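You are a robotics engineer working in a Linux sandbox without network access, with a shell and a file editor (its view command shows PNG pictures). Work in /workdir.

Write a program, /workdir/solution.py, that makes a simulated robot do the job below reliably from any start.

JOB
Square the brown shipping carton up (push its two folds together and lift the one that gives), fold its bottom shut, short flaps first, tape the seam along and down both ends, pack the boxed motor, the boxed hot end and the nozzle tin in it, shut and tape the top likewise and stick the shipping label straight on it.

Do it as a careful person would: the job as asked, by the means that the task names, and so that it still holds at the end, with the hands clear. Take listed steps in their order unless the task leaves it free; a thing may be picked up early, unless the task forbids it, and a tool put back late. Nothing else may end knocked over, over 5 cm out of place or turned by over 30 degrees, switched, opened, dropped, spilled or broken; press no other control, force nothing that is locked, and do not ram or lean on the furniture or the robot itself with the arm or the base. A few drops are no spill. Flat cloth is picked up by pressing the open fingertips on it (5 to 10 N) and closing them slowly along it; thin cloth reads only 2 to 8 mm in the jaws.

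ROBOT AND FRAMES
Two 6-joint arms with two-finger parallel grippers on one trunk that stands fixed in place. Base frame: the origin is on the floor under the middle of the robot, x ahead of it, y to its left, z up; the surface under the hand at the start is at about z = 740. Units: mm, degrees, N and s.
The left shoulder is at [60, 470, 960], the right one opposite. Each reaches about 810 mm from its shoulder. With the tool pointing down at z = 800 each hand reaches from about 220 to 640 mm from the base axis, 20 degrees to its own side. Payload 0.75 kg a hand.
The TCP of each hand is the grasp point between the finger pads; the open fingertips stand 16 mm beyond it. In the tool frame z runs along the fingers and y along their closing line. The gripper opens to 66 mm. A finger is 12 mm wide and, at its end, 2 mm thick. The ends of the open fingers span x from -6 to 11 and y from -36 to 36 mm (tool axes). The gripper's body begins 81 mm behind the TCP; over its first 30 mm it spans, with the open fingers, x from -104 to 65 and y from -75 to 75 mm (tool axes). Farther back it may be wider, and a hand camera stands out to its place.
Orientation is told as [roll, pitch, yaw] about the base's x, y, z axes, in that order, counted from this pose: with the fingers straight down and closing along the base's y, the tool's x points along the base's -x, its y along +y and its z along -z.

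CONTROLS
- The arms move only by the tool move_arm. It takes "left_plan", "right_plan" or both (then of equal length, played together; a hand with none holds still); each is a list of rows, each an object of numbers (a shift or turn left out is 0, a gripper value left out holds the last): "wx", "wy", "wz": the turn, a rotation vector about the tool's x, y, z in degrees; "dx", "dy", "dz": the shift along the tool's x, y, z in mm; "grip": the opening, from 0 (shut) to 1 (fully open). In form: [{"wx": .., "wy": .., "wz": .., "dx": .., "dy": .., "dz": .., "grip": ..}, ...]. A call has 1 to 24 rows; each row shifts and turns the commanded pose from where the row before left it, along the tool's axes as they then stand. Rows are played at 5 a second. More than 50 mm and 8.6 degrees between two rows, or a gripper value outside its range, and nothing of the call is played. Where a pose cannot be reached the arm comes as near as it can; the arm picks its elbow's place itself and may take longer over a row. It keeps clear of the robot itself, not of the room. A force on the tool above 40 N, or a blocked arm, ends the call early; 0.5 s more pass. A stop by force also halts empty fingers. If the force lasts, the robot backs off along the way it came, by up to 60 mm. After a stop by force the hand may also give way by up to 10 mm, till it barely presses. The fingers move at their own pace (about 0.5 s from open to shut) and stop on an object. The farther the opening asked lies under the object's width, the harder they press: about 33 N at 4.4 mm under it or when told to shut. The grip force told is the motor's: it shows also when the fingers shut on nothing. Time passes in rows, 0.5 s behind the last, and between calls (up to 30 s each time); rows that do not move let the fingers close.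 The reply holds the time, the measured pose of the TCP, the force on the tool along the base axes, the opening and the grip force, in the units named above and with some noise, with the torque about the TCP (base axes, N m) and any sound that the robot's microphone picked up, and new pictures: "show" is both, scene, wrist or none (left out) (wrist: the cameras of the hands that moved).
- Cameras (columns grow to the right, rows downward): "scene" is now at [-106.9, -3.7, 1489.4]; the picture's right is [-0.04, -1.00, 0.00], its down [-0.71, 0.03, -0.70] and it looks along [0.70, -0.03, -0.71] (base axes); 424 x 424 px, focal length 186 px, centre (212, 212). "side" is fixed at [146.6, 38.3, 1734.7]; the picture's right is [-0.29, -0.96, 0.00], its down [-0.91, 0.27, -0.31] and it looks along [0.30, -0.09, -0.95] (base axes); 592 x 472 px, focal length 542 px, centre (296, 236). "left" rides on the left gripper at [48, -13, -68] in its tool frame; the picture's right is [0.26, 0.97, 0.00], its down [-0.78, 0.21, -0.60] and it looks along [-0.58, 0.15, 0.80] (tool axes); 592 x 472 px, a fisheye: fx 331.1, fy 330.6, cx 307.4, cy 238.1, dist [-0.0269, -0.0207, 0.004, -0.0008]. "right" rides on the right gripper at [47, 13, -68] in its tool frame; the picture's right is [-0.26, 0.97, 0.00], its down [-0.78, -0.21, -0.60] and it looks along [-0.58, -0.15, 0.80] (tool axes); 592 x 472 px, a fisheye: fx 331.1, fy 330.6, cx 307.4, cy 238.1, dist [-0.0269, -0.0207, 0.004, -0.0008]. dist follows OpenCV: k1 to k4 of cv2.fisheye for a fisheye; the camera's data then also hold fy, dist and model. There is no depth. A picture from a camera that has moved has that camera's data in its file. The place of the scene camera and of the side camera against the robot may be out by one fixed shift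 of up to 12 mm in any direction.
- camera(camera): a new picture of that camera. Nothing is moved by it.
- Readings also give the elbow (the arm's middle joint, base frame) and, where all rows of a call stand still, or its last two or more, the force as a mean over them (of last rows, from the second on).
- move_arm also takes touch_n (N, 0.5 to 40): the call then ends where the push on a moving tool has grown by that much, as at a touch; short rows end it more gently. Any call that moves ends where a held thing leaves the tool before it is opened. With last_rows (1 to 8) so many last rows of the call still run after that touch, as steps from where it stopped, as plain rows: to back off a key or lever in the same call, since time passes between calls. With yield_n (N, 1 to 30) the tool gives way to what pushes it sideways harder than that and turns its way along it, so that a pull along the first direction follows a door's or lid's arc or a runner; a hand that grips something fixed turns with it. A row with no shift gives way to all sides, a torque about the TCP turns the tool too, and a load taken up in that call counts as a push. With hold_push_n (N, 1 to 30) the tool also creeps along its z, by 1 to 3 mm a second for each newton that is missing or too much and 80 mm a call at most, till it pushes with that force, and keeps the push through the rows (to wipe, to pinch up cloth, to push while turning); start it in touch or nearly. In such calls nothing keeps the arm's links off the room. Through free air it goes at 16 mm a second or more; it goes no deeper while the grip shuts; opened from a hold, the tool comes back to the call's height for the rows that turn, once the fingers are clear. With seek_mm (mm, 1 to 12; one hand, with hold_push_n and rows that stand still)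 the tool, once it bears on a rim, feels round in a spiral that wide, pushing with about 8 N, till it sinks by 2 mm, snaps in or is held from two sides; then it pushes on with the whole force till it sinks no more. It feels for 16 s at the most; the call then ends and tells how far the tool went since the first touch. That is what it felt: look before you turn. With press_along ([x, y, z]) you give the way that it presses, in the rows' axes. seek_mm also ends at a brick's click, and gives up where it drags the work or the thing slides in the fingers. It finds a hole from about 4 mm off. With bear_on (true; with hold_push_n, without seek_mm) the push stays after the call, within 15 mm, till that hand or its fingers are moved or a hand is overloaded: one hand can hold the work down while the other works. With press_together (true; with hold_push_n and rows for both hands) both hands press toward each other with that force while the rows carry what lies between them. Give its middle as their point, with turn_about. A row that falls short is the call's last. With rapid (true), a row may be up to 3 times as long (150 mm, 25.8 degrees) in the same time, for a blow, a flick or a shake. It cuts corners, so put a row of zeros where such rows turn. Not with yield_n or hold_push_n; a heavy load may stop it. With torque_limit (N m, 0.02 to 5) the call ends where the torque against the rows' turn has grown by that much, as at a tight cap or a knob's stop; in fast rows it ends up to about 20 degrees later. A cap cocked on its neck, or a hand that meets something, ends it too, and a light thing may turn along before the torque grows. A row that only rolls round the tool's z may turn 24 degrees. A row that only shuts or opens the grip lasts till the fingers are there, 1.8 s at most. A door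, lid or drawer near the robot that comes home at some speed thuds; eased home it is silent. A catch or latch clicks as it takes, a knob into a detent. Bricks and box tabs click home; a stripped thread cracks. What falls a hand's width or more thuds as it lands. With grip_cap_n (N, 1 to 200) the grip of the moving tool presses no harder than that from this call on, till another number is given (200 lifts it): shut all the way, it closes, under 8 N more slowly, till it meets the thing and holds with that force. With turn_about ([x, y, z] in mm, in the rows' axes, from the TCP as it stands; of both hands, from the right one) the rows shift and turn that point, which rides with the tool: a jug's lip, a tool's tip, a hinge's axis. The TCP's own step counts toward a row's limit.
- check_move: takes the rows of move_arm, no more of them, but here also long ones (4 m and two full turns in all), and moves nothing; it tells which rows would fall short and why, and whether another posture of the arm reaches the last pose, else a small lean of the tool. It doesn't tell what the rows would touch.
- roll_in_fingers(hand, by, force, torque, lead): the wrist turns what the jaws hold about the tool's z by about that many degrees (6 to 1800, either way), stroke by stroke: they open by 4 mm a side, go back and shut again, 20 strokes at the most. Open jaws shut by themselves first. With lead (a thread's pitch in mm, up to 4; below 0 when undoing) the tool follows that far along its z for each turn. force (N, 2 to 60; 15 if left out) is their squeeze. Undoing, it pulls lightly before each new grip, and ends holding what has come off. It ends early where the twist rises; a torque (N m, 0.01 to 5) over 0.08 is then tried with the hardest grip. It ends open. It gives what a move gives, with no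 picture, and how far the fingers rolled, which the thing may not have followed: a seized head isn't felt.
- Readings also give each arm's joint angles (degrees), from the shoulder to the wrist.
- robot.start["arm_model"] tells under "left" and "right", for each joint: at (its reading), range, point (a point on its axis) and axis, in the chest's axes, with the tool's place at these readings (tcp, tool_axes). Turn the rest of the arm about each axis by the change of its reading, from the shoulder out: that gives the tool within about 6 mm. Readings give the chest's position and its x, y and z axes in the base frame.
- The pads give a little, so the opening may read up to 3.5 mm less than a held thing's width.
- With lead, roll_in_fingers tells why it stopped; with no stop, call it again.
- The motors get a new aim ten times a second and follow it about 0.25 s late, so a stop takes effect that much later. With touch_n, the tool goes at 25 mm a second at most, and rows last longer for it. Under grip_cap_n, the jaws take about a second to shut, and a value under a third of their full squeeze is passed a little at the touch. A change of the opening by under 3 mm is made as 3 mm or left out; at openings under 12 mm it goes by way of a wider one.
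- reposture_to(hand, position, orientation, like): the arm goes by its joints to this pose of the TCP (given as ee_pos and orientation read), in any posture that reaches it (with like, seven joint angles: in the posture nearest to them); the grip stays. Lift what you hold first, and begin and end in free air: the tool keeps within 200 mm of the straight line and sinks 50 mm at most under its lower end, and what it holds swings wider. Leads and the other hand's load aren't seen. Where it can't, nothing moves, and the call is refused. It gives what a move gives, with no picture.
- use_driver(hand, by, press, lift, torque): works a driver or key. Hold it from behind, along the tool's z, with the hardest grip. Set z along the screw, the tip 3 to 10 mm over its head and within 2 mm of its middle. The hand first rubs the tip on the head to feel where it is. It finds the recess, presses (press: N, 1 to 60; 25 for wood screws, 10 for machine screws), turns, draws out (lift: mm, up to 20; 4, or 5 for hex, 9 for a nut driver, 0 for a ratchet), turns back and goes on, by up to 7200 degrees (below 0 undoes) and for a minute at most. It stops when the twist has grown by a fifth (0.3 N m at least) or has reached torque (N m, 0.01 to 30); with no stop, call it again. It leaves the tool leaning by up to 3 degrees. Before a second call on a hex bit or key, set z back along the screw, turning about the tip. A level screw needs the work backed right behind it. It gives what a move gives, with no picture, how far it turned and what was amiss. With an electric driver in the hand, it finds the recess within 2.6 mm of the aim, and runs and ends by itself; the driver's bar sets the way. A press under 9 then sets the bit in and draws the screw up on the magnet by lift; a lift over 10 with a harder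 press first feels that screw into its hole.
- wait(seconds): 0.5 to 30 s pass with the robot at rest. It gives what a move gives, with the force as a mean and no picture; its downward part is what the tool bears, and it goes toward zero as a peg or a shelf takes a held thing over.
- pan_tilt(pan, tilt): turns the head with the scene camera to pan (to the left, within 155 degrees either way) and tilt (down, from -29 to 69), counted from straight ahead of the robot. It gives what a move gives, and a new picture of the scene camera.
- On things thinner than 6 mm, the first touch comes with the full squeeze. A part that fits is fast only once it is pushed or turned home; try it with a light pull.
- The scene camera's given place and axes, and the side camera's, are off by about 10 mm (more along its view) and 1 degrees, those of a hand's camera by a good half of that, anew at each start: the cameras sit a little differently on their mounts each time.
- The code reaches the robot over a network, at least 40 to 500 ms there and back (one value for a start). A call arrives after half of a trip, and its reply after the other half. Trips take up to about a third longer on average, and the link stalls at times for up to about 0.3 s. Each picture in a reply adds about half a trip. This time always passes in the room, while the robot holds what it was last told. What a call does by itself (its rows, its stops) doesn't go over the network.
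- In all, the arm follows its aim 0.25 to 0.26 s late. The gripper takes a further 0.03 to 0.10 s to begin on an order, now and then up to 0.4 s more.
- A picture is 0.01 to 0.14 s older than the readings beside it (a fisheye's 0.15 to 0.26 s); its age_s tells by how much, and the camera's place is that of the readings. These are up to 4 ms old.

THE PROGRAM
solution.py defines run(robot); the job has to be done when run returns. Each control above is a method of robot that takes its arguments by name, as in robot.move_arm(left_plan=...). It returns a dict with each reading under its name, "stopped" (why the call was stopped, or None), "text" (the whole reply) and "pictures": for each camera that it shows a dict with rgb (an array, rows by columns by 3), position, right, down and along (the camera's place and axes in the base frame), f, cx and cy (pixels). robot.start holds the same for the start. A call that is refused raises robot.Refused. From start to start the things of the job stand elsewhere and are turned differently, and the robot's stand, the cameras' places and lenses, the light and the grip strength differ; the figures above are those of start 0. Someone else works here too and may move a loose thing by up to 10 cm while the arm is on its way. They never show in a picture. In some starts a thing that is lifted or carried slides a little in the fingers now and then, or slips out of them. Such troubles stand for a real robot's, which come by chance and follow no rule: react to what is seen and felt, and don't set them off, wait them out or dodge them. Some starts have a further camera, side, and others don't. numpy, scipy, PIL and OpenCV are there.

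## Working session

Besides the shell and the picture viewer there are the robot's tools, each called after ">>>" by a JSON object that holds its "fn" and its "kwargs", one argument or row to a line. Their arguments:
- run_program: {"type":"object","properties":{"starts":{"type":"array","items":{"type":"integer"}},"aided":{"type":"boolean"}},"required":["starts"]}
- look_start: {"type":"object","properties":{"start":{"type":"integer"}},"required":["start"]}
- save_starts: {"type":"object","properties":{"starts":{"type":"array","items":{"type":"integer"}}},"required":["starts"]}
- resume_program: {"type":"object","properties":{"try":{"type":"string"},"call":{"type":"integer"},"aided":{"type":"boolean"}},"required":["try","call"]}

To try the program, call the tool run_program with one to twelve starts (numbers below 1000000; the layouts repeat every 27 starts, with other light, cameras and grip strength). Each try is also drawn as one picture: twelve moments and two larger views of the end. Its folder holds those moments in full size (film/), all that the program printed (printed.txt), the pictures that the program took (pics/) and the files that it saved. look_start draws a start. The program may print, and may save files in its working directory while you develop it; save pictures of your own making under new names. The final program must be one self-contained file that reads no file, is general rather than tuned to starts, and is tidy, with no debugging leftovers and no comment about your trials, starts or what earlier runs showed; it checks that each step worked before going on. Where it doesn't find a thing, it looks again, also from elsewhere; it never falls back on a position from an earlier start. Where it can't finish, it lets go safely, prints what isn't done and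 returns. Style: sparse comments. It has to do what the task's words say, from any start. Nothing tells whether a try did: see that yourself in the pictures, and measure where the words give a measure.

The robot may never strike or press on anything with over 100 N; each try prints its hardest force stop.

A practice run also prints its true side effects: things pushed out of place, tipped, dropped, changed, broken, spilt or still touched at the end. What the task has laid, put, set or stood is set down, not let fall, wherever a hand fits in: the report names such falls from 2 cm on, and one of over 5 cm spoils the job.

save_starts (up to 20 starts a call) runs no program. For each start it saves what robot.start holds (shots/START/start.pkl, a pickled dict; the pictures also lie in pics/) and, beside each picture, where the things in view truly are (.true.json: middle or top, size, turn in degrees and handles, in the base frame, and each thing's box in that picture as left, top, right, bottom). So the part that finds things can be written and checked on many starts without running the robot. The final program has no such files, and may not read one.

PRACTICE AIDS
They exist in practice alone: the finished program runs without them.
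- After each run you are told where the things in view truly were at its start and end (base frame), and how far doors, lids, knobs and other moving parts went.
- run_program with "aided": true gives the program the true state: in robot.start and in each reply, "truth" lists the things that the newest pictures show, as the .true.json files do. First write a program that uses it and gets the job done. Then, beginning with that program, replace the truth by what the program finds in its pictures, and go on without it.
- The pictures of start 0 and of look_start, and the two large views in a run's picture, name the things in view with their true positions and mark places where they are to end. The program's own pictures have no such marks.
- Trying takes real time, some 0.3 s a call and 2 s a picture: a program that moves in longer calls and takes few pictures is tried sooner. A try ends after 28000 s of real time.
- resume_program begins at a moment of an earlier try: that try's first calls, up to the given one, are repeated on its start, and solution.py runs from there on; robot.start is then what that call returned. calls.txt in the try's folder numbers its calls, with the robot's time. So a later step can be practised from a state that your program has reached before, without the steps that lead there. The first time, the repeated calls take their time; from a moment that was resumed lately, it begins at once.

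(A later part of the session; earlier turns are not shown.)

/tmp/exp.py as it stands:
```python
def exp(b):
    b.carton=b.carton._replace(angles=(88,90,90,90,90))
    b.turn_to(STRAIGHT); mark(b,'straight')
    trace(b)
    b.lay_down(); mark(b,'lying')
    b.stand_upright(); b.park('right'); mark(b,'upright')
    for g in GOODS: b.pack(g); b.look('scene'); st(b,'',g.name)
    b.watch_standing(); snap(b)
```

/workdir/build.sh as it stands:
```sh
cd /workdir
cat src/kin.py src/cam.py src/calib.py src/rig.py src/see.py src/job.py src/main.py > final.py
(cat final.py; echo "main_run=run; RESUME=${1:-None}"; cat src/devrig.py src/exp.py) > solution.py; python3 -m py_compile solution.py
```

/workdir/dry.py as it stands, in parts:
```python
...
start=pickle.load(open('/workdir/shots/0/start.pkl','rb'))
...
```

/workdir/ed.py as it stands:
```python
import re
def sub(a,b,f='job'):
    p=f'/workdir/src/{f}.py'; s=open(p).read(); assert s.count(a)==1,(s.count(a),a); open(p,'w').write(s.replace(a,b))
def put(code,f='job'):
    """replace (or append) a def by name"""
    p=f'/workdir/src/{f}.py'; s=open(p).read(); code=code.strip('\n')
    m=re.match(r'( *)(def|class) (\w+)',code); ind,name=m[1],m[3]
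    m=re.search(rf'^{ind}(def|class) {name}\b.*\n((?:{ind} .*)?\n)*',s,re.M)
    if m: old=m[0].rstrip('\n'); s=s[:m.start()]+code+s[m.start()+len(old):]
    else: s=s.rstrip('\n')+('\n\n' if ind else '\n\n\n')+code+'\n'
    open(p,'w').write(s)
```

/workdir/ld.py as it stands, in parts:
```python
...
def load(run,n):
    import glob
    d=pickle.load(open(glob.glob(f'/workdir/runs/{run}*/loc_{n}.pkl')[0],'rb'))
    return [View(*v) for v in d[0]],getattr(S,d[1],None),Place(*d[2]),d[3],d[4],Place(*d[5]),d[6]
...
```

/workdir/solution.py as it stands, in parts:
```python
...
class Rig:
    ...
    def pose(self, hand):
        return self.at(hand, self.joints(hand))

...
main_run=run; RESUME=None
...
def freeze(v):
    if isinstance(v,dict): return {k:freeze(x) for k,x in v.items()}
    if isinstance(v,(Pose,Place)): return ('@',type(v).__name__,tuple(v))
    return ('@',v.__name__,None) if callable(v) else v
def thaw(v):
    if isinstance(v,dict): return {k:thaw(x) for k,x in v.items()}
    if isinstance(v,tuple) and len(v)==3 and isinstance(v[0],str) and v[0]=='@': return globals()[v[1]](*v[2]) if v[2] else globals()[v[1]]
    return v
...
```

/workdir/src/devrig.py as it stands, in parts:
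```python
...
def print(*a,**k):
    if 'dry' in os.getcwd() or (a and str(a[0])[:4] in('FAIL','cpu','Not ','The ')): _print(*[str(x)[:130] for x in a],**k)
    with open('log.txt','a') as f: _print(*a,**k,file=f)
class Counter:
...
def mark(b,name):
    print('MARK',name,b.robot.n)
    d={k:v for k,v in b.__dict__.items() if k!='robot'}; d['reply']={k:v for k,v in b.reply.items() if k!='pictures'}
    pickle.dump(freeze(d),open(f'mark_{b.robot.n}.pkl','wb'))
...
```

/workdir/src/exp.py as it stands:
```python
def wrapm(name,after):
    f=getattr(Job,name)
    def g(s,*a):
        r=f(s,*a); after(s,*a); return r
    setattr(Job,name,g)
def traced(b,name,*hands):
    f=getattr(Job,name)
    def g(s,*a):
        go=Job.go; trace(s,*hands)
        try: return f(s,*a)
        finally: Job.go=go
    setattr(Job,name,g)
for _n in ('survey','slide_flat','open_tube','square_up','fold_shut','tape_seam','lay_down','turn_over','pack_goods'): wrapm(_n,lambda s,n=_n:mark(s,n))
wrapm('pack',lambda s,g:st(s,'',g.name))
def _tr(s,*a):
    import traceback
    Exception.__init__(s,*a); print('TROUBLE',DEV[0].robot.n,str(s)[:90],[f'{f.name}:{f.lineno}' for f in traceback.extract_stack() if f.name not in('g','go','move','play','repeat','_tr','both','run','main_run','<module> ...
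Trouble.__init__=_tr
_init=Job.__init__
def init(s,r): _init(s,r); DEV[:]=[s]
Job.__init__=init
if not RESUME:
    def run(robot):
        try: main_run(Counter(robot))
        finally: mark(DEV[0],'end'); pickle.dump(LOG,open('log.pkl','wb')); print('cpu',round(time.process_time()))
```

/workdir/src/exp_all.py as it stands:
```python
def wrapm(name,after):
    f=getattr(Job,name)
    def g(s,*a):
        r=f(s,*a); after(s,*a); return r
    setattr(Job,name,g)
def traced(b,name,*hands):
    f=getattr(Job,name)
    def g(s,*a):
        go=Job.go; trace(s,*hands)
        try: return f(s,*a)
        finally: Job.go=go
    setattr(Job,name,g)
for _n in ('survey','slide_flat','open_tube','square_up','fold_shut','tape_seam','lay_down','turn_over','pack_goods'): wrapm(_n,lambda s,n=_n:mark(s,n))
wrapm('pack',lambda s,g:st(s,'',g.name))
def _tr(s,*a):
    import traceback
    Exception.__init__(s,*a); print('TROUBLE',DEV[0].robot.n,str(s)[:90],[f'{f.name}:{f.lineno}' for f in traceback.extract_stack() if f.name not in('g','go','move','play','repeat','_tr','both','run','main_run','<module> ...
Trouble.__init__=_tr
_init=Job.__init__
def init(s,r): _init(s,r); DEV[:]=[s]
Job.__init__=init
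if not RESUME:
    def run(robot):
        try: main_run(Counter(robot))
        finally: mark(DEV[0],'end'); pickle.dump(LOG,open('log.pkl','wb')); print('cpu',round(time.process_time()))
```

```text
truly, at the start (base frame, mm): brown shipping carton middle [453.0, 93.0, 742.0], turned -87.0 degrees; boxed motor middle [538.0, 313.0, 775.0], turned -90.0 degrees; brown shipping carton inside top [409.0, 91.0, 818.0], turned -87.0 degrees; boxed hot end middle [446.0, 321.0, 769.0], turned -99.0 degrees; nozzle tin middle [356.0, 326.0, 766.0], turned -95.0 degrees; shipping label middle [419.0, -405.0, 829.0], turned -99.0 degrees; brown shipping carton back bottom flap middle [371.0, -61.0, 751.0], turned to 0.0 degrees (shut 90.0, open 0.0); brown shipping carton back wall middle [460.0, -57.0, 751.0], turned to 178.0 degrees (shut 90.0, open 0.0); brown shipping carton front bottom flap middle [364.0, 89.0, 742.0], turned to 0.0 degrees (shut 90.0, open 0.0); brown shipping carton left bottom flap middle [367.0, 124.0, 748.0], turned to 0.0 degrees (shut 90.0, open 0.0); brown shipping carton back top flap middle [549.0, -53.0, 751.0], turned to 0.0 degrees (shut 90.0, open 0.0); brown shipping carton left wall middle [452.0, 128.0, 748.0], turned to 2.0 degrees (shut 90.0, open 0.0); brown shipping carton front top flap middle [542.0, 97.0, 742.0], turned to 0.0 degrees (shut 90.0, open 0.0); red tape gun middle [505.0, -268.0, 783.0], turned -7.0 degrees; brown shipping carton left top flap middle [537.0, 132.0, 748.0], turned to 0.0 degrees (shut 90.0, open 0.0); order board middle [448.0, 321.0, 747.0], turned -95.0 degrees
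truly, at the end (base frame, mm): boxed motor middle [538.0, 313.0, 775.0], turned -90.0 degrees; brown shipping carton inside top [474.0, 90.0, 818.0], turned -90.0 degrees; boxed hot end middle [446.0, 321.0, 769.0], turned -99.0 degrees; nozzle tin middle [356.0, 326.0, 766.0], turned -95.0 degrees; shipping label middle [419.0, -405.0, 829.0], turned -99.0 degrees; brown shipping carton left bottom flap middle [434.0, 125.0, 748.0], turned to 0.0 degrees (shut 90.0, open 0.0); brown shipping carton back bottom flap middle [430.0, -60.0, 751.0], turned to 0.0 degrees (shut 90.0, open 0.0); brown shipping carton front bottom flap middle [430.0, 90.0, 742.0], turned to 0.1 degrees (shut 90.0, open 0.0); brown shipping carton left wall middle [519.0, 125.0, 748.0], turned to 2.0 degrees (shut 90.0, open 0.0); brown shipping carton back wall middle [519.0, -60.0, 751.0], turned to 178.0 degrees (shut 90.0, open 0.0); red tape gun middle [505.0, -268.0, 783.0], turned -7.0 degrees; order board middle [448.0, 321.0, 747.0], turned -95.0 degrees; label feeder middle [445.0, -409.0, 791.0], turned -99.0 degrees; packing tool board middle [494.0, -348.0, 747.0], turned -99.0 degrees; brown shipping carton left top flap middle [604.0, 125.0, 748.0], turned to 0.0 degrees (shut 90.0, open 0.0); brown shipping carton back top flap middle [608.0, -60.0, 751.0], turned to 0.0 degrees (shut 90.0, open 0.0)
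truly, parts that move: brown shipping carton back bottom flap turns from 90 (shut) to 0 (open) degrees: 0 at the start, 0 to 0 on the way, 0 at the end; brown shipping carton back wall turns from 90 (shut) to 0 (open) degrees: 178 at the start, 178 to 178 on the way, 178 at the end; brown shipping carton front bottom flap turns from 90 (shut) to 0 (open) degrees: 0 at the start, 0 to 0.1 on the way, 0.1 at the end; brown shipping carton left bottom flap turns from 90 (shut) to 0 (open) degrees: 0 at the start, 0 to 0 on the way, 0 at the end; brown shipping carton back top flap turns from 90 (shut) to 0 (open) degrees: 0 at the start, 0 to 0 on the way, 0 at the end; brown shipping carton left wall turns from 90 (shut) to 0 (open) degrees: 2 at the start, 2 to 2.1 on the way, 2 at the end; brown shipping carton front top flap turns from 90 (shut) to 0 (open) degrees: 0 at the start, 0 to 0 on the way, 0 at the end; brown shipping carton left top flap turns from 90 (shut) to 0 (open) degrees: 0 at the start, 0 to 0 on the way, 0 at the end
Traceback (most recent call last):
  File "solution.py", line 1485, in run
    try: main_run(Counter(robot))
         ~~~~~~~~^^^^^^^^^^^^^^^^
  File "solution.py", line 1331, in run
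    steps[0][1]()
    ~~~~~~~~~~~^^
  File "solution.py", line 1465, in g
    r=f(s,*a); after(s,*a); return r
  File "solution.py", line 961, in square_up
    self.repeat(self.open_tube, lambda: self.model is upside_down, 4)
    ~~~~~~~~~~~^^^^^^^^^^^^^^^^^^^^^^^^^^^^^^^^^^^^^^^^^^^^^^^^^^^^^^
  File "solution.py", line 795, in repeat
    step()
    ~~~~^^
  File "solution.py", line 1465, in g
    r=f(s,*a); after(s,*a); return r
  File "solution.py", line 906, in open_tube
    self.repeat(self.slide_flat, lambda: self.carton.near(FLAT, 15, 5))
    ~~~~~~~~~~~^^^^^^^^^^^^^^^^^^^^^^^^^^^^^^^^^^^^^^^^^^^^^^^^^^^^^^^^
  File "solution.py", line 795, in repeat
    step()
    ~~~~^^
  File "solution.py", line 1465, in g
    r=f(s,*a); after(s,*a); return r
               ~~~~~^^^^^^
  File "solution.py", line 1474, in <lambda>
    for _n in ('survey','slide_flat','open_tube','square_up','fold_shut','tape_seam','lay_down','turn_over','pack_goods'): wrapm(_n,lambda s,n=_n:mark(s,n))
                                                                                                                                                  ~~~~^^^^^
  File "solution.py", line 1387, in mark
    pickle.dump(freeze(d),open(f'mark_{b.robot.n}.pkl','wb'))
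    ~~~~~~~~~~~^^^^^^^^^^^^^^^^^^^^^^^^^^^^^^^^^^^^^^^^^^^^^^
_pickle.PicklingError: Can't pickle <class '<run_path>.View'>: import of module '<run_path>' failed

During handling of the above exception, another exception occurred:

Traceback (most recent call last):
  File "solution.py", line 1486, in run
    finally: mark(DEV[0],'end'); pickle.dump(LOG,open('log.pkl','wb')); print('cpu',round(time.process_time()))
             ~~~~^^^^^^^^^^^^^^
  File "solution.py", line 1387, in mark
    pickle.dump(freeze(d),open(f'mark_{b.robot.n}.pkl','wb'))
    ~~~~~~~~~~~^^^^^^^^^^^^^^^^^^^^^^^^^^^^^^^^^^^^^^^^^^^^^^
_pickle.PicklingError: Can't pickle <class '<run_path>.View'>: import of module '<run_path>' failed
```

```bash
cd /workdir && cat > /tmp/e.py <<'E'
from ed import *
sub("if k!='robot'}; d['reply']","if k not in('robot','views')}; d['reply']",f='devrig')
sub("""        r=f(s,*a); after(s,*a); return r""","""        r=f(s,*a)
        try: after(s,*a)
        except Exception as e: print('DEVERR',repr(e))
        return r""",f='exp')
sub("""        try: main_run(Counter(robot))
""","""        try: main_run(Counter(robot))
        except Exception as e:
            import traceback; print('FAIL',repr(e),[f'{f.name}:{f.lineno}' for f in traceback.extract_tb(e.__traceback__)][-4:])
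""",f='exp')
E
./py /tmp/e.py; cp src/exp.py src/exp_all.py; sh build.sh; cat dry.py | head -60
```

```text
import sys, os, pickle, numpy as np, traceback
os.makedirs('/tmp/dry',exist_ok=True); os.chdir('/tmp/dry'); sys.path.insert(0,'/workdir')
import solution as S
start=pickle.load(open('/workdir/shots/0/start.pkl','rb'))
class Fake:
    Refused=Exception; start=start
    def camera(s,camera): return start
    def wait(s,**k): return start
    def reposture_to(s,**k): return start
def play(self,paths,grip=None,show=None,**o):
    who=[f'{f.name}:{f.lineno}' for f in traceback.extract_stack() if f.name not in('go','both','move','play','grip','park','g')][-1]
    for h,qs in paths.items():
        bad=[]
        for q in qs:
            pts=S.chain(h,q)[0]; w=pts[3]
            if (w[0]<230 and w[2]<861) or q[2]<28 or abs(q[4])<12 or np.abs(q-self.goal[h]).max()>25 or max(abs(q[3]),abs(q[5]))>162 or q[1]>65: bad.append((S.fmt(w),S.fmt(q)))
            self.goal[h]=q
        if bad: print('WARN',who,h,len(bad),*bad[len(bad)//2])
        self.reply=dict(self.reply); self.reply[h+'_joint angles']=np.insert(q-self.zero[h],2,0)
        if len(sys.argv)>1 and sys.argv[1] in who: print(who,h,S.fmt(self.aimed(h).p),S.fmt(q))
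    return True
S.locate=lambda v,m,g,*a,**k:g._replace(match=1)
S.Rig.touch_down=lambda *a,**k:True
S.Rig.play=play; S.Rig.settle=S.st=S.rep=S.mark=S.trace=lambda *a,**k:None
if os.path.exists('/workdir/dry_extra.py'): exec(open('/workdir/dry_extra.py').read())
S.run(Fake()); print('dry ok')
```

```bash
cd /workdir && cat > /tmp/t.py <<'E'
import runpy,pickle,os
os.chdir('/tmp/dry')
S=runpy.run_path('/workdir/solution.py')
class F: start=pickle.load(open('/workdir/shots/0/start.pkl','rb')); n=0
b=S['Job'](F); b.packed=list(S['GOODS']); b.loads={'left':b.pose('left')}; b.gun_rest=b.pose('left')
try: S['mark'](b,'x'); print('ok')
except Exception as e: print(repr(e))
E
cat > /tmp/e.py <<'E'
from ed import *
sub("    if isinstance(v,(Pose,Place)): return","    if isinstance(v,list): return [freeze(x) for x in v]\n    if isinstance(v,(Pose,Place,Good)): return",f='devrig')
sub("    if isinstance(v,tuple) and len(v)==3","    if isinstance(v,list): return [thaw(x) for x in v]\n    if isinstance(v,tuple) and len(v)==3",f='devrig')
E
./py /tmp/e.py; sh build.sh; ./py /tmp/t.py; ./py dry.py | tail -3
```

```text
MARK x 0
ok
The carton is packed, taped and labelled.
cpu 4
dry ok
```

>>> {"fn": "run_program", "kwargs": {
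  "starts": [1,8,10,11,12,13,14,15,17,18],
  "aided": true
}}

```text
start 1: the program ran to its end; ended at 734 s after 336 calls; force stops 0; side effects: none; picture: runs/099_start1/film.png
truly, at the start (base frame, mm): boxed motor middle [514.0, 315.0, 775.0], turned -84.0 degrees; brown shipping carton inside top [369.0, 76.0, 818.0], turned -96.0 degrees; boxed hot end middle [422.0, 313.0, 769.0], turned -93.0 degrees; nozzle tin middle [332.0, 306.0, 766.0], turned -89.0 degrees; shipping label middle [439.0, -452.0, 829.0], turned -79.0 degrees; brown shipping carton back bottom flap middle [309.0, -68.0, 751.0], turned to 0.0 degrees (shut 90.0, open 0.0); brown shipping carton back wall middle [398.0, -78.0, 751.0], turned to 178.0 degrees (shut 90.0, open 0.0); brown shipping carton front bottom flap middle [325.0, 81.0, 742.0], turned to 0.0 degrees (shut 90.0, open 0.0); brown shipping carton back top flap middle [486.0, -87.0, 751.0], turned to 0.0 degrees (shut 90.0, open 0.0); brown shipping carton left bottom flap middle [332.0, 115.0, 748.0], turned to 0.0 degrees (shut 90.0, open 0.0); brown shipping carton left wall middle [417.0, 106.0, 748.0], turned to 2.0 degrees (shut 90.0, open 0.0); brown shipping carton front top flap middle [502.0, 62.0, 742.0], turned to 0.0 degrees (shut 90.0, open 0.0); brown shipping carton left top flap middle [501.0, 98.0, 748.0], turned to 0.0 degrees (shut 90.0, open 0.0); red tape gun middle [471.0, -294.0, 783.0], turned 13.0 degrees; order board middle [424.0, 313.0, 747.0], turned -89.0 degrees; packing tool board middle [490.0, -373.0, 747.0], turned -79.0 degrees
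truly, at the end (base frame, mm): brown shipping carton middle [343.0, -105.0, 866.0], turned -36.0 degrees; boxed motor middle [514.0, 315.0, 775.0], turned -84.0 degrees; brown shipping carton inside top [389.0, -43.0, 911.0], turned -36.0 degrees; boxed hot end middle [422.0, 313.0, 769.0], turned -93.0 degrees; nozzle tin middle [332.0, 306.0, 766.0], turned -89.0 degrees; shipping label middle [439.0, -452.0, 829.0], turned -79.0 degrees; label feeder middle [465.0, -447.0, 791.0], turned -79.0 degrees; order board middle [424.0, 313.0, 747.0], turned -89.0 degrees; red tape gun middle [465.0, -278.0, 783.0], turned 13.0 degrees; packing tool board middle [490.0, -373.0, 747.0], turned -79.0 degrees; brown shipping carton front bottom flap middle [366.0, -74.0, 917.0], turned to 90.3 degrees (shut 90.0, open 0.0); brown shipping carton right bottom flap middle [451.0, -87.0, 913.0], turned to 90.0 degrees (shut 90.0, open 0.0); brown shipping carton right wall middle [481.0, -111.0, 866.0], turned to 87.4 degrees (shut 90.0, open 0.0); brown shipping carton front top flap middle [343.0, -105.0, 778.0], turned to 0.1 degrees (shut 90.0, open 0.0); grey work t-shirt middle [522.0, 633.0, 784.0], its own corners (two of the hem, then the upper outer ends) [[428.0, 625.0, 743.0], [532.0, 651.0, 742.0], [441.0, 504.0, 752.0], [453.0, 692.0, 741.0]], the middle of its top edge [632.0, 601.0, 745.0], 12% lying open; brown shipping carton left wall middle [301.0, 22.0, 866.0], turned to 87.4 degrees (shut 90.0, open 0.0)
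truly, parts that move: brown shipping carton back bottom flap turns from 90 (shut) to 0 (open) degrees: 0 at the start, -25.6 to 90.4 on the way, 90.3 at the end; brown shipping carton back wall turns from 90 (shut) to 0 (open) degrees: 178 at the start, 45 to 178 on the way, 92.6 at the end; brown shipping carton front bottom flap turns from 90 (shut) to 0 (open) degrees: 0 at the start, -4 to 90.4 on the way, 90.3 at the end; brown shipping carton back top flap turns from 90 (shut) to 0 (open) degrees: 0 at the start, -2.7 to 4.3 on the way, 0.7 at the end; brown shipping carton left bottom flap turns from 90 (shut) to 0 (open) degrees: 0 at the start, -0.2 to 155.9 on the way, 90 at the end; brown shipping carton left wall turns from 90 (shut) to 0 (open) degrees: 2 at the start, 2 to 135 on the way, 87.4 at the end; brown shipping carton front top flap turns from 90 (shut) to 0 (open) degrees: 0 at the start, -3.4 to 3.6 on the way, 0.1 at the end; brown shipping carton left top flap turns from 90 (shut) to 0 (open) degrees: 0 at the start, -1 to 0 on the way, -0.9 at the end
Not done: tape the bottom, turn the carton over, pack the goods, fold the top shut, tape the top, stick the label on (the right ha
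cpu 120

start 8: the program ran to its end; ended at 834 s after 375 calls; force stops 0; side effects: none; picture: runs/099_start8/film.png
truly, at the start (base frame, mm): brown shipping carton middle [424.0, 63.0, 742.0], turned -89.0 degrees; boxed motor middle [571.0, 329.0, 775.0], turned -93.0 degrees; brown shipping carton inside top [379.0, 62.0, 818.0], turned -89.0 degrees; boxed hot end middle [480.0, 343.0, 769.0], turned -102.0 degrees; nozzle tin middle [390.0, 352.0, 766.0], turned -98.0 degrees; shipping label middle [432.0, -454.0, 829.0], turned -81.0 degrees; brown shipping carton back bottom flap middle [337.0, -89.0, 751.0], turned to 0.0 degrees (shut 90.0, open 0.0); brown shipping carton back wall middle [426.0, -87.0, 751.0], turned to 178.0 degrees (shut 90.0, open 0.0); brown shipping carton front bottom flap middle [335.0, 61.0, 742.0], turned to 0.0 degrees (shut 90.0, open 0.0); brown shipping carton left bottom flap middle [338.0, 96.0, 748.0], turned to 0.0 degrees (shut 90.0, open 0.0); brown shipping carton back top flap middle [515.0, -86.0, 751.0], turned to 0.0 degrees (shut 90.0, open 0.0); brown shipping carton left wall middle [423.0, 98.0, 748.0], turned to 2.0 degrees (shut 90.0, open 0.0); brown shipping carton front top flap middle [513.0, 64.0, 742.0], turned to 0.0 degrees (shut 90.0, open 0.0); brown shipping carton left top flap middle [508.0, 99.0, 748.0], turned to 0.0 degrees (shut 90.0, open 0.0); red tape gun middle [471.0, -297.0, 783.0], turned 11.0 degrees; order board middle [482.0, 342.0, 747.0], turned -98.0 degrees
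truly, at the end (base frame, mm): brown shipping carton middle [352.0, -107.0, 866.0], turned -36.0 degrees; boxed motor middle [571.0, 329.0, 775.0], turned -93.0 degrees; brown shipping carton inside top [397.0, -45.0, 911.0], turned -36.0 degrees; boxed hot end middle [480.0, 343.0, 769.0], turned -102.0 degrees; nozzle tin middle [390.0, 352.0, 766.0], turned -98.0 degrees; shipping label middle [432.0, -454.0, 829.0], turned -81.0 degrees; label feeder middle [458.0, -450.0, 791.0], turned -81.0 degrees; red tape gun middle [471.0, -280.0, 783.0], turned 11.0 degrees; packing tool board middle [486.0, -377.0, 747.0], turned -81.0 degrees; order board middle [482.0, 342.0, 747.0], turned -98.0 degrees; brown shipping carton front bottom flap middle [374.0, -76.0, 917.0], turned to 90.3 degrees (shut 90.0, open 0.0); brown shipping carton right bottom flap middle [460.0, -89.0, 913.0], turned to 90.0 degrees (shut 90.0, open 0.0); brown shipping carton right wall middle [490.0, -113.0, 866.0], turned to 87.4 degrees (shut 90.0, open 0.0); brown shipping carton front top flap middle [352.0, -107.0, 778.0], turned to 0.3 degrees (shut 90.0, open 0.0); grey work t-shirt middle [522.0, 632.0, 784.0], its own corners (two of the hem, then the upper outer ends) [[428.0, 624.0, 743.0], [532.0, 651.0, 742.0], [441.0, 504.0, 752.0], [453.0, 692.0, 741.0]], the middle of its top edge [632.0, 600.0, 745.0], 12% lying open; brown shipping carton left bottom flap middle [339.0, -5.0, 913.0], turned to 90.0 degrees (shut 90.0, open 0.0)
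truly, parts that move: brown shipping carton back bottom flap turns from 90 (shut) to 0 (open) degrees: 0 at the start, -24.8 to 90.3 on the way, 90.3 at the end; brown shipping carton back wall turns from 90 (shut) to 0 (open) degrees: 178 at the start, 45 to 178 on the way, 92.6 at the end; brown shipping carton front bottom flap turns from 90 (shut) to 0 (open) degrees: 0 at the start, -2.7 to 90.3 on the way, 90.3 at the end; brown shipping carton left bottom flap turns from 90 (shut) to 0 (open) degrees: 0 at the start, -0.6 to 155.3 on the way, 90 at the end; brown shipping carton back top flap turns from 90 (shut) to 0 (open) degrees: 0 at the start, -4.1 to 2.8 on the way, 0.9 at the end; brown shipping carton left wall turns from 90 (shut) to 0 (open) degrees: 2 at the start, 2 to 135 on the way, 87.4 at the end; brown shipping carton front top flap turns from 90 (shut) to 0 (open) degrees: 0 at the start, -5.1 to 5.4 on the way, 0.3 at the end; brown shipping carton left top flap turns from 90 (shut) to 0 (open) degrees: 0 at the start, -1.2 to 0 on the way, -1.1 at the end
Not done: tape the bottom, turn the carton over, pack the goods, fold the top shut, tape the top, stick the label on (it did not c
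cpu 123

start 10: the program ran to its end; ended at 624 s after 280 calls; force stops 2, the hardest at 40 N; side effects: none; picture: runs/099_start10/film.png
truly, at the start (base frame, mm): brown shipping carton middle [430.0, 92.0, 742.0], turned -75.0 degrees; boxed motor middle [515.0, 351.0, 775.0], turned -80.0 degrees; brown shipping carton inside top [387.0, 80.0, 818.0], turned -75.0 degrees; boxed hot end middle [424.0, 343.0, 769.0], turned -89.0 degrees; nozzle tin middle [334.0, 331.0, 766.0], turned -85.0 degrees; shipping label middle [419.0, -400.0, 829.0], turned -96.0 degrees; order board middle [426.0, 343.0, 747.0], turned -85.0 degrees; brown shipping carton back bottom flap middle [384.0, -76.0, 751.0], turned to 0.0 degrees (shut 90.0, open 0.0); brown shipping carton front bottom flap middle [344.0, 68.0, 742.0], turned to 0.0 degrees (shut 90.0, open 0.0); brown shipping carton left bottom flap middle [339.0, 103.0, 748.0], turned to 0.0 degrees (shut 90.0, open 0.0); brown shipping carton left wall middle [420.0, 126.0, 748.0], turned to 2.0 degrees (shut 90.0, open 0.0); brown shipping carton back wall middle [469.0, -53.0, 751.0], turned to 178.0 degrees (shut 90.0, open 0.0); brown shipping carton left top flap middle [502.0, 148.0, 748.0], turned to 0.0 degrees (shut 90.0, open 0.0); brown shipping carton front top flap middle [515.0, 115.0, 742.0], turned to 0.0 degrees (shut 90.0, open 0.0); brown shipping carton back top flap middle [555.0, -29.0, 751.0], turned to 0.0 degrees (shut 90.0, open 0.0); red tape gun middle [497.0, -259.0, 783.0], turned -4.0 degrees
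truly, at the end (base frame, mm): brown shipping carton middle [353.0, -98.0, 866.0], turned -35.0 degrees; boxed motor middle [515.0, 351.0, 775.0], turned -80.0 degrees; brown shipping carton inside top [397.0, -35.0, 911.0], turned -35.0 degrees; boxed hot end middle [424.0, 343.0, 769.0], turned -89.0 degrees; nozzle tin middle [334.0, 331.0, 766.0], turned -85.0 degrees; shipping label middle [419.0, -400.0, 829.0], turned -96.0 degrees; label feeder middle [445.0, -403.0, 791.0], turned -96.0 degrees; order board middle [426.0, 343.0, 747.0], turned -85.0 degrees; packing tool board middle [491.0, -339.0, 747.0], turned -96.0 degrees; brown shipping carton front bottom flap middle [375.0, -67.0, 917.0], turned to 90.2 degrees (shut 90.0, open 0.0); brown shipping carton right bottom flap middle [461.0, -77.0, 913.0], turned to 90.0 degrees (shut 90.0, open 0.0); red tape gun middle [504.0, -232.0, 783.0], turned -6.0 degrees; brown shipping carton right wall middle [492.0, -100.0, 866.0], turned to 87.4 degrees (shut 90.0, open 0.0); grey work t-shirt middle [522.0, 633.0, 784.0], its own corners (two of the hem, then the upper outer ends) [[428.0, 625.0, 743.0], [532.0, 651.0, 742.0], [441.0, 504.0, 752.0], [453.0, 692.0, 741.0]], the middle of its top edge [632.0, 601.0, 745.0], 12% lying open; brown shipping carton left wall middle [308.0, 27.0, 866.0], turned to 87.4 degrees (shut 90.0, open 0.0); brown shipping carton front top flap middle [353.0, -98.0, 778.0], turned to 0.1 degrees (shut 90.0, open 0.0)
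truly, parts that move: brown shipping carton back bottom flap turns from 90 (shut) to 0 (open) degrees: 0 at the start, -25.4 to 90.3 on the way, 90.3 at the end; brown shipping carton front bottom flap turns from 90 (shut) to 0 (open) degrees: 0 at the start, -2.8 to 90.3 on the way, 90.2 at the end; brown shipping carton left bottom flap turns from 90 (shut) to 0 (open) degrees: 0 at the start, 0 to 155.4 on the way, 90 at the end; brown shipping carton left wall turns from 90 (shut) to 0 (open) degrees: 2 at the start, 2 to 135 on the way, 87.4 at the end; brown shipping carton back wall turns from 90 (shut) to 0 (open) degrees: 178 at the start, 45 to 178 on the way, 92.6 at the end; brown shipping carton left top flap turns from 90 (shut) to 0 (open) degrees: 0 at the start, -1 to 0 on the way, -1 at the end; brown shipping carton front top flap turns from 90 (shut) to 0 (open) degrees: 0 at the start, -8.9 to 2.6 on the way, 0.1 at the end; brown shipping carton back top flap turns from 90 (shut) to 0 (open) degrees: 0 at the start, -3 to 4.3 on the way, 0.9 at the end
Not done: tape the bottom, turn the carton over, pack the goods, fold the top shut, tape the top, stick the label on (an arm was s
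cpu 113

start 11: the program ran to its end; ended at 800 s after 362 calls; force stops 0; side effects: none; picture: runs/099_start11/film.png
truly, at the start (base frame, mm): boxed motor middle [554.0, 344.0, 775.0], turned -72.0 degrees; brown shipping carton inside top [429.0, 77.0, 818.0], turned -93.0 degrees; boxed hot end middle [464.0, 323.0, 769.0], turned -81.0 degrees; nozzle tin middle [377.0, 299.0, 766.0], turned -77.0 degrees; shipping label middle [433.0, -433.0, 829.0], turned -95.0 degrees; brown shipping carton back bottom flap middle [377.0, -71.0, 751.0], turned to 0.0 degrees (shut 90.0, open 0.0); brown shipping carton back wall middle [466.0, -75.0, 751.0], turned to 178.0 degrees (shut 90.0, open 0.0); brown shipping carton front bottom flap middle [385.0, 79.0, 742.0], turned to 0.0 degrees (shut 90.0, open 0.0); brown shipping carton left bottom flap middle [390.0, 114.0, 748.0], turned to 0.0 degrees (shut 90.0, open 0.0); brown shipping carton back top flap middle [555.0, -80.0, 751.0], turned to 0.0 degrees (shut 90.0, open 0.0); brown shipping carton left wall middle [475.0, 109.0, 748.0], turned to 2.0 degrees (shut 90.0, open 0.0); red tape gun middle [509.0, -290.0, 783.0], turned -3.0 degrees; brown shipping carton front top flap middle [562.0, 70.0, 742.0], turned to 0.0 degrees (shut 90.0, open 0.0); brown shipping carton left top flap middle [560.0, 105.0, 748.0], turned to 0.0 degrees (shut 90.0, open 0.0); order board middle [466.0, 323.0, 747.0], turned -77.0 degrees; packing tool board middle [504.0, -371.0, 747.0], turned -95.0 degrees
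truly, at the end (base frame, mm): brown shipping carton middle [343.0, -107.0, 866.0], turned -37.0 degrees; boxed motor middle [554.0, 344.0, 775.0], turned -72.0 degrees; brown shipping carton inside top [389.0, -45.0, 911.0], turned -37.0 degrees; boxed hot end middle [464.0, 323.0, 769.0], turned -81.0 degrees; nozzle tin middle [377.0, 299.0, 766.0], turned -77.0 degrees; shipping label middle [433.0, -433.0, 829.0], turned -95.0 degrees; label feeder middle [459.0, -435.0, 791.0], turned -95.0 degrees; order board middle [466.0, 323.0, 747.0], turned -77.0 degrees; brown shipping carton front bottom flap middle [366.0, -76.0, 917.0], turned to 90.3 degrees (shut 90.0, open 0.0); packing tool board middle [504.0, -371.0, 747.0], turned -95.0 degrees; brown shipping carton right bottom flap middle [451.0, -90.0, 913.0], turned to 90.0 degrees (shut 90.0, open 0.0); red tape gun middle [507.0, -278.0, 783.0], turned -3.0 degrees; brown shipping carton right wall middle [481.0, -114.0, 866.0], turned to 87.4 degrees (shut 90.0, open 0.0); brown shipping carton front top flap middle [343.0, -107.0, 778.0], turned to 0.6 degrees (shut 90.0, open 0.0); grey work t-shirt middle [522.0, 633.0, 784.0], its own corners (two of the hem, then the upper outer ends) [[428.0, 625.0, 743.0], [532.0, 651.0, 742.0], [441.0, 504.0, 752.0], [453.0, 692.0, 741.0]], the middle of its top edge [632.0, 601.0, 745.0], 12% lying open; brown shipping carton left bottom flap middle [331.0, -5.0, 913.0], turned to 90.0 degrees (shut 90.0, open 0.0)
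truly, parts that move: brown shipping carton back bottom flap turns from 90 (shut) to 0 (open) degrees: 0 at the start, -25.1 to 90.3 on the way, 90.3 at the end; brown shipping carton back wall turns from 90 (shut) to 0 (open) degrees: 178 at the start, 45 to 178 on the way, 92.6 at the end; brown shipping carton front bottom flap turns from 90 (shut) to 0 (open) degrees: 0 at the start, -3.4 to 90.3 on the way, 90.3 at the end; brown shipping carton left bottom flap turns from 90 (shut) to 0 (open) degrees: 0 at the start, -3.2 to 156.2 on the way, 90 at the end; brown shipping carton back top flap turns from 90 (shut) to 0 (open) degrees: 0 at the start, -4.2 to 4.7 on the way, 0.3 at the end; brown shipping carton left wall turns from 90 (shut) to 0 (open) degrees: 2 at the start, 2 to 135 on the way, 87.4 at the end; brown shipping carton front top flap turns from 90 (shut) to 0 (open) degrees: 0 at the start, -3.2 to 5.1 on the way, 0.6 at the end; brown shipping carton left top flap turns from 90 (shut) to 0 (open) degrees: 0 at the start, -1.3 to 0 on the way, -1.2 at the end
Not done: tape the bottom, turn the carton over, pack the goods, fold the top shut, tape the top, stick the label on (it did not c
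cpu 121

start 12: the program ran to its end; ended at 821 s after 381 calls; force stops 0; side effects: none; picture: runs/099_start12/film.png
truly, at the start (base frame, mm): boxed motor middle [516.0, 330.0, 775.0], turned -91.0 degrees; brown shipping carton inside top [407.0, 122.0, 818.0], turned -94.0 degrees; boxed hot end middle [425.0, 339.0, 769.0], turned -100.0 degrees; nozzle tin middle [335.0, 344.0, 766.0], turned -96.0 degrees; shipping label middle [394.0, -426.0, 829.0], turned -96.0 degrees; brown shipping carton back bottom flap middle [352.0, -25.0, 751.0], turned to 0.0 degrees (shut 90.0, open 0.0); brown shipping carton back wall middle [440.0, -31.0, 751.0], turned to 178.0 degrees (shut 90.0, open 0.0); brown shipping carton back top flap middle [529.0, -38.0, 751.0], turned to 0.0 degrees (shut 90.0, open 0.0); brown shipping carton front bottom flap middle [363.0, 125.0, 742.0], turned to 0.0 degrees (shut 90.0, open 0.0); brown shipping carton left bottom flap middle [370.0, 160.0, 748.0], turned to 0.0 degrees (shut 90.0, open 0.0); red tape gun middle [470.0, -284.0, 783.0], turned -4.0 degrees; order board middle [427.0, 339.0, 747.0], turned -96.0 degrees; brown shipping carton left wall middle [455.0, 153.0, 748.0], turned to 2.0 degrees (shut 90.0, open 0.0); brown shipping carton front top flap middle [540.0, 111.0, 742.0], turned to 0.0 degrees (shut 90.0, open 0.0); brown shipping carton left top flap middle [539.0, 147.0, 748.0], turned to 0.0 degrees (shut 90.0, open 0.0); packing tool board middle [465.0, -365.0, 747.0], turned -96.0 degrees
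truly, at the end (base frame, mm): brown shipping carton middle [349.0, -108.0, 866.0], turned -36.0 degrees; boxed motor middle [516.0, 330.0, 775.0], turned -91.0 degrees; brown shipping carton inside top [394.0, -46.0, 911.0], turned -36.0 degrees; boxed hot end middle [425.0, 339.0, 769.0], turned -100.0 degrees; nozzle tin middle [335.0, 344.0, 766.0], turned -96.0 degrees; shipping label middle [394.0, -426.0, 829.0], turned -96.0 degrees; label feeder middle [420.0, -429.0, 791.0], turned -96.0 degrees; order board middle [427.0, 339.0, 747.0], turned -96.0 degrees; packing tool board middle [465.0, -365.0, 747.0], turned -96.0 degrees; red tape gun middle [476.0, -266.0, 783.0], turned -3.0 degrees; brown shipping carton front bottom flap middle [372.0, -77.0, 917.0], turned to 90.3 degrees (shut 90.0, open 0.0); brown shipping carton right bottom flap middle [458.0, -90.0, 913.0], turned to 90.0 degrees (shut 90.0, open 0.0); brown shipping carton right wall middle [488.0, -113.0, 866.0], turned to 87.4 degrees (shut 90.0, open 0.0); brown shipping carton front top flap middle [349.0, -108.0, 778.0], turned to 0.3 degrees (shut 90.0, open 0.0); grey work t-shirt middle [522.0, 633.0, 784.0], its own corners (two of the hem, then the upper outer ends) [[428.0, 625.0, 743.0], [532.0, 651.0, 742.0], [441.0, 504.0, 752.0], [453.0, 692.0, 741.0]], the middle of its top edge [632.0, 601.0, 745.0], 12% lying open; brown shipping carton left wall middle [307.0, 18.0, 866.0], turned to 87.4 degrees (shut 90.0, open 0.0)
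truly, parts that move: brown shipping carton back bottom flap turns from 90 (shut) to 0 (open) degrees: 0 at the start, -22.7 to 90.3 on the way, 90.3 at the end; brown shipping carton back wall turns from 90 (shut) to 0 (open) degrees: 178 at the start, 45 to 178 on the way, 92.6 at the end; brown shipping carton back top flap turns from 90 (shut) to 0 (open) degrees: 0 at the start, -5 to 3.5 on the way, 1 at the end; brown shipping carton front bottom flap turns from 90 (shut) to 0 (open) degrees: 0 at the start, -3.3 to 90.3 on the way, 90.3 at the end; brown shipping carton left bottom flap turns from 90 (shut) to 0 (open) degrees: 0 at the start, -4.3 to 155.5 on the way, 90 at the end; brown shipping carton left wall turns from 90 (shut) to 0 (open) degrees: 2 at the start, 2 to 135 on the way, 87.4 at the end; brown shipping carton front top flap turns from 90 (shut) to 0 (open) degrees: 0 at the start, -2.4 to 5.8 on the way, 0.3 at the end; brown shipping carton left top flap turns from 90 (shut) to 0 (open) degrees: 0 at the start, -0.4 to 0 on the way, -0.4 at the end
Not done: tape the bottom, turn the carton over, pack the goods, fold the top shut, tape the top, stick the label on (it did not c
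cpu 128

start 13: the program ran to its end; ended at 1124 s after 517 calls; force stops 4, the hardest at 40 N; side effects: none; picture: runs/099_start13/film.png
truly, at the start (base frame, mm): brown shipping carton middle [395.0, 66.0, 742.0], turned -101.0 degrees; boxed motor middle [492.0, 293.0, 775.0], turned -93.0 degrees; brown shipping carton inside top [351.0, 74.0, 818.0], turned -101.0 degrees; boxed hot end middle [401.0, 306.0, 769.0], turned -102.0 degrees; nozzle tin middle [311.0, 315.0, 766.0], turned -98.0 degrees; shipping label middle [373.0, -437.0, 829.0], turned -96.0 degrees; order board middle [403.0, 306.0, 747.0], turned -98.0 degrees; brown shipping carton back wall middle [365.0, -81.0, 751.0], turned to 178.0 degrees (shut 90.0, open 0.0); brown shipping carton back bottom flap middle [278.0, -64.0, 751.0], turned to 0.0 degrees (shut 90.0, open 0.0); brown shipping carton back top flap middle [452.0, -99.0, 751.0], turned to 0.0 degrees (shut 90.0, open 0.0); brown shipping carton front bottom flap middle [308.0, 83.0, 742.0], turned to 0.0 degrees (shut 90.0, open 0.0); brown shipping carton left wall middle [402.0, 100.0, 748.0], turned to 2.0 degrees (shut 90.0, open 0.0); brown shipping carton left bottom flap middle [319.0, 117.0, 748.0], turned to 0.0 degrees (shut 90.0, open 0.0); brown shipping carton front top flap middle [482.0, 48.0, 742.0], turned to 0.0 degrees (shut 90.0, open 0.0); grey work t-shirt middle [472.0, 583.0, 784.0], its own corners (two of the hem, then the upper outer ends) [[378.0, 575.0, 743.0], [482.0, 601.0, 742.0], [391.0, 454.0, 752.0], [403.0, 642.0, 741.0]], the middle of its top edge [582.0, 551.0, 745.0], 12% lying open; brown shipping carton left top flap middle [485.0, 83.0, 748.0], turned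 to 0.0 degrees (shut 90.0, open 0.0)
truly, at the end (base frame, mm): brown shipping carton middle [350.0, -106.0, 866.0], turned -36.0 degrees; boxed motor middle [498.0, 284.0, 775.0], turned -94.0 degrees; brown shipping carton inside top [395.0, -44.0, 911.0], turned -36.0 degrees; boxed hot end middle [407.0, 298.0, 769.0], turned -103.0 degrees; nozzle tin middle [318.0, 308.0, 766.0], turned -99.0 degrees; shipping label middle [373.0, -437.0, 829.0], turned -96.0 degrees; label feeder middle [399.0, -440.0, 791.0], turned -96.0 degrees; packing tool board middle [445.0, -377.0, 747.0], turned -96.0 degrees; order board middle [410.0, 298.0, 747.0], turned -99.0 degrees; red tape gun middle [457.0, -279.0, 783.0], turned -5.0 degrees; brown shipping carton front bottom flap middle [372.0, -75.0, 917.0], turned to 90.3 degrees (shut 90.0, open 0.0); grey work t-shirt middle [472.0, 583.0, 784.0], its own corners (two of the hem, then the upper outer ends) [[378.0, 575.0, 743.0], [482.0, 601.0, 742.0], [391.0, 454.0, 752.0], [403.0, 642.0, 741.0]], the middle of its top edge [582.0, 551.0, 745.0], 12% lying open; brown shipping carton right bottom flap middle [458.0, -88.0, 913.0], turned to 90.0 degrees (shut 90.0, open 0.0); brown shipping carton right wall middle [488.0, -112.0, 866.0], turned to 87.4 degrees (shut 90.0, open 0.0); brown shipping carton front top flap middle [349.0, -107.0, 778.0], turned to -0.8 degrees (shut 90.0, open 0.0); brown shipping carton left bottom flap middle [337.0, -4.0, 913.0], turned to 90.0 degrees (shut 90.0, open 0.0)
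truly, parts that move: brown shipping carton back wall turns from 90 (shut) to 0 (open) degrees: 178 at the start, 45 to 178 on the way, 92.6 at the end; brown shipping carton back bottom flap turns from 90 (shut) to 0 (open) degrees: 0 at the start, -27.6 to 90.4 on the way, 90.3 at the end; brown shipping carton back top flap turns from 90 (shut) to 0 (open) degrees: 0 at the start, -5.5 to 4.5 on the way, 2.1 at the end; brown shipping carton front bottom flap turns from 90 (shut) to 0 (open) degrees: 0 at the start, -2.3 to 90.4 on the way, 90.3 at the end; brown shipping carton left wall turns from 90 (shut) to 0 (open) degrees: 2 at the start, 2 to 135 on the way, 87.4 at the end; brown shipping carton left bottom flap turns from 90 (shut) to 0 (open) degrees: 0 at the start, -1.3 to 156.3 on the way, 90 at the end; brown shipping carton front top flap turns from 90 (shut) to 0 (open) degrees: 0 at the start, -4 to 6.8 on the way, -0.8 at the end; brown shipping carton left top flap turns from 90 (shut) to 0 (open) degrees: 0 at the start, -0.7 to 0 on the way, -0.6 at the end
Not done: tape the bottom, turn the carton over, pack the goods, fold the top shut, tape the top, stick the label on (it did not c
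cpu 136

start 14: the program ran to its end; ended at 850 s after 373 calls; force stops 0; side effects: none; picture: runs/099_start14/film.png
truly, at the start (base frame, mm): boxed motor middle [517.0, 320.0, 775.0], turned -85.0 degrees; brown shipping carton inside top [410.0, 114.0, 818.0], turned -109.0 degrees; boxed hot end middle [425.0, 320.0, 769.0], turned -94.0 degrees; nozzle tin middle [335.0, 315.0, 766.0], turned -90.0 degrees; shipping label middle [441.0, -424.0, 829.0], turned -82.0 degrees; brown shipping carton back bottom flap middle [319.0, -13.0, 751.0], turned to 0.0 degrees (shut 90.0, open 0.0); brown shipping carton back wall middle [403.0, -42.0, 751.0], turned to 178.0 degrees (shut 90.0, open 0.0); brown shipping carton back top flap middle [486.0, -72.0, 751.0], turned to 0.0 degrees (shut 90.0, open 0.0); brown shipping carton front bottom flap middle [369.0, 129.0, 742.0], turned to 0.0 degrees (shut 90.0, open 0.0); brown shipping carton left bottom flap middle [384.0, 160.0, 748.0], turned to 0.0 degrees (shut 90.0, open 0.0); brown shipping carton left wall middle [464.0, 132.0, 748.0], turned to 2.0 degrees (shut 90.0, open 0.0); brown shipping carton front top flap middle [536.0, 70.0, 742.0], turned to 0.0 degrees (shut 90.0, open 0.0); red tape gun middle [481.0, -268.0, 783.0], turned 10.0 degrees; brown shipping carton left top flap middle [544.0, 104.0, 748.0], turned to 0.0 degrees (shut 90.0, open 0.0); order board middle [427.0, 320.0, 747.0], turned -90.0 degrees; packing tool board middle [495.0, -348.0, 747.0], turned -82.0 degrees
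truly, at the end (base frame, mm): brown shipping carton middle [342.0, -104.0, 866.0], turned -35.0 degrees; boxed motor middle [517.0, 320.0, 775.0], turned -85.0 degrees; brown shipping carton inside top [385.0, -41.0, 911.0], turned -35.0 degrees; boxed hot end middle [425.0, 320.0, 769.0], turned -94.0 degrees; nozzle tin middle [335.0, 315.0, 766.0], turned -90.0 degrees; shipping label middle [441.0, -424.0, 829.0], turned -82.0 degrees; label feeder middle [466.0, -420.0, 791.0], turned -82.0 degrees; order board middle [427.0, 320.0, 747.0], turned -90.0 degrees; brown shipping carton front bottom flap middle [363.0, -73.0, 917.0], turned to 90.3 degrees (shut 90.0, open 0.0); packing tool board middle [495.0, -347.0, 747.0], turned -82.0 degrees; red tape gun middle [474.0, -252.0, 783.0], turned 10.0 degrees; brown shipping carton right bottom flap middle [449.0, -84.0, 913.0], turned to 90.0 degrees (shut 90.0, open 0.0); brown shipping carton right wall middle [480.0, -107.0, 866.0], turned to 87.4 degrees (shut 90.0, open 0.0); brown shipping carton front top flap middle [342.0, -104.0, 778.0], turned to 0.0 degrees (shut 90.0, open 0.0); grey work t-shirt middle [522.0, 633.0, 784.0], its own corners (two of the hem, then the upper outer ends) [[428.0, 625.0, 743.0], [532.0, 651.0, 742.0], [441.0, 504.0, 752.0], [453.0, 692.0, 741.0]], the middle of its top edge [632.0, 601.0, 745.0], 12% lying open; brown shipping carton left bottom flap middle [327.0, -2.0, 913.0], turned to 90.0 degrees (shut 90.0, open 0.0)
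truly, parts that move: brown shipping carton back bottom flap turns from 90 (shut) to 0 (open) degrees: 0 at the start, -25.7 to 90.3 on the way, 90.3 at the end; brown shipping carton back wall turns from 90 (shut) to 0 (open) degrees: 178 at the start, 45 to 178 on the way, 92.6 at the end; brown shipping carton back top flap turns from 90 (shut) to 0 (open) degrees: 0 at the start, -6.1 to 4.2 on the way, 0.7 at the end; brown shipping carton front bottom flap turns from 90 (shut) to 0 (open) degrees: 0 at the start, -2.8 to 90.3 on the way, 90.3 at the end; brown shipping carton left bottom flap turns from 90 (shut) to 0 (open) degrees: 0 at the start, -2.2 to 155.1 on the way, 90 at the end; brown shipping carton left wall turns from 90 (shut) to 0 (open) degrees: 2 at the start, 2 to 135 on the way, 87.4 at the end; brown shipping carton front top flap turns from 90 (shut) to 0 (open) degrees: 0 at the start, -1.7 to 6.8 on the way, 0 at the end; brown shipping carton left top flap turns from 90 (shut) to 0 (open) degrees: 0 at the start, -1.1 to 0 on the way, -1.1 at the end
Not done: tape the bottom, turn the carton over, pack the goods, fold the top shut, tape the top, stick the label on (it did not c
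cpu 122

start 15: the program ran to its end; ended at 817 s after 360 calls; force stops 0; side effects: none; picture: runs/099_start15/film.png
truly, at the start (base frame, mm): brown shipping carton middle [437.0, 82.0, 742.0], turned -81.0 degrees; boxed motor middle [560.0, 342.0, 775.0], turned -87.0 degrees; brown shipping carton inside top [393.0, 75.0, 818.0], turned -81.0 degrees; boxed hot end middle [468.0, 346.0, 769.0], turned -96.0 degrees; nozzle tin middle [378.0, 345.0, 766.0], turned -92.0 degrees; shipping label middle [407.0, -402.0, 829.0], turned -92.0 degrees; brown shipping carton back bottom flap middle [373.0, -80.0, 751.0], turned to 0.0 degrees (shut 90.0, open 0.0); brown shipping carton back wall middle [461.0, -66.0, 751.0], turned to 178.0 degrees (shut 90.0, open 0.0); order board middle [470.0, 346.0, 747.0], turned -92.0 degrees; brown shipping carton front bottom flap middle [349.0, 68.0, 742.0], turned to 0.0 degrees (shut 90.0, open 0.0); brown shipping carton left bottom flap middle [347.0, 103.0, 748.0], turned to 0.0 degrees (shut 90.0, open 0.0); red tape gun middle [473.0, -255.0, 783.0], turned 0.0 degrees; brown shipping carton back top flap middle [548.0, -52.0, 751.0], turned to 0.0 degrees (shut 90.0, open 0.0); brown shipping carton left wall middle [431.0, 117.0, 748.0], turned to 2.0 degrees (shut 90.0, open 0.0); grey work t-shirt middle [522.0, 632.0, 784.0], its own corners (two of the hem, then the upper outer ends) [[428.0, 624.0, 743.0], [532.0, 651.0, 742.0], [441.0, 504.0, 752.0], [453.0, 692.0, 741.0]], the middle of its top edge [632.0, 600.0, 745.0], 12% lying open; brown shipping carton front top flap middle [525.0, 96.0, 742.0], turned to 0.0 degrees (shut 90.0, open 0.0)
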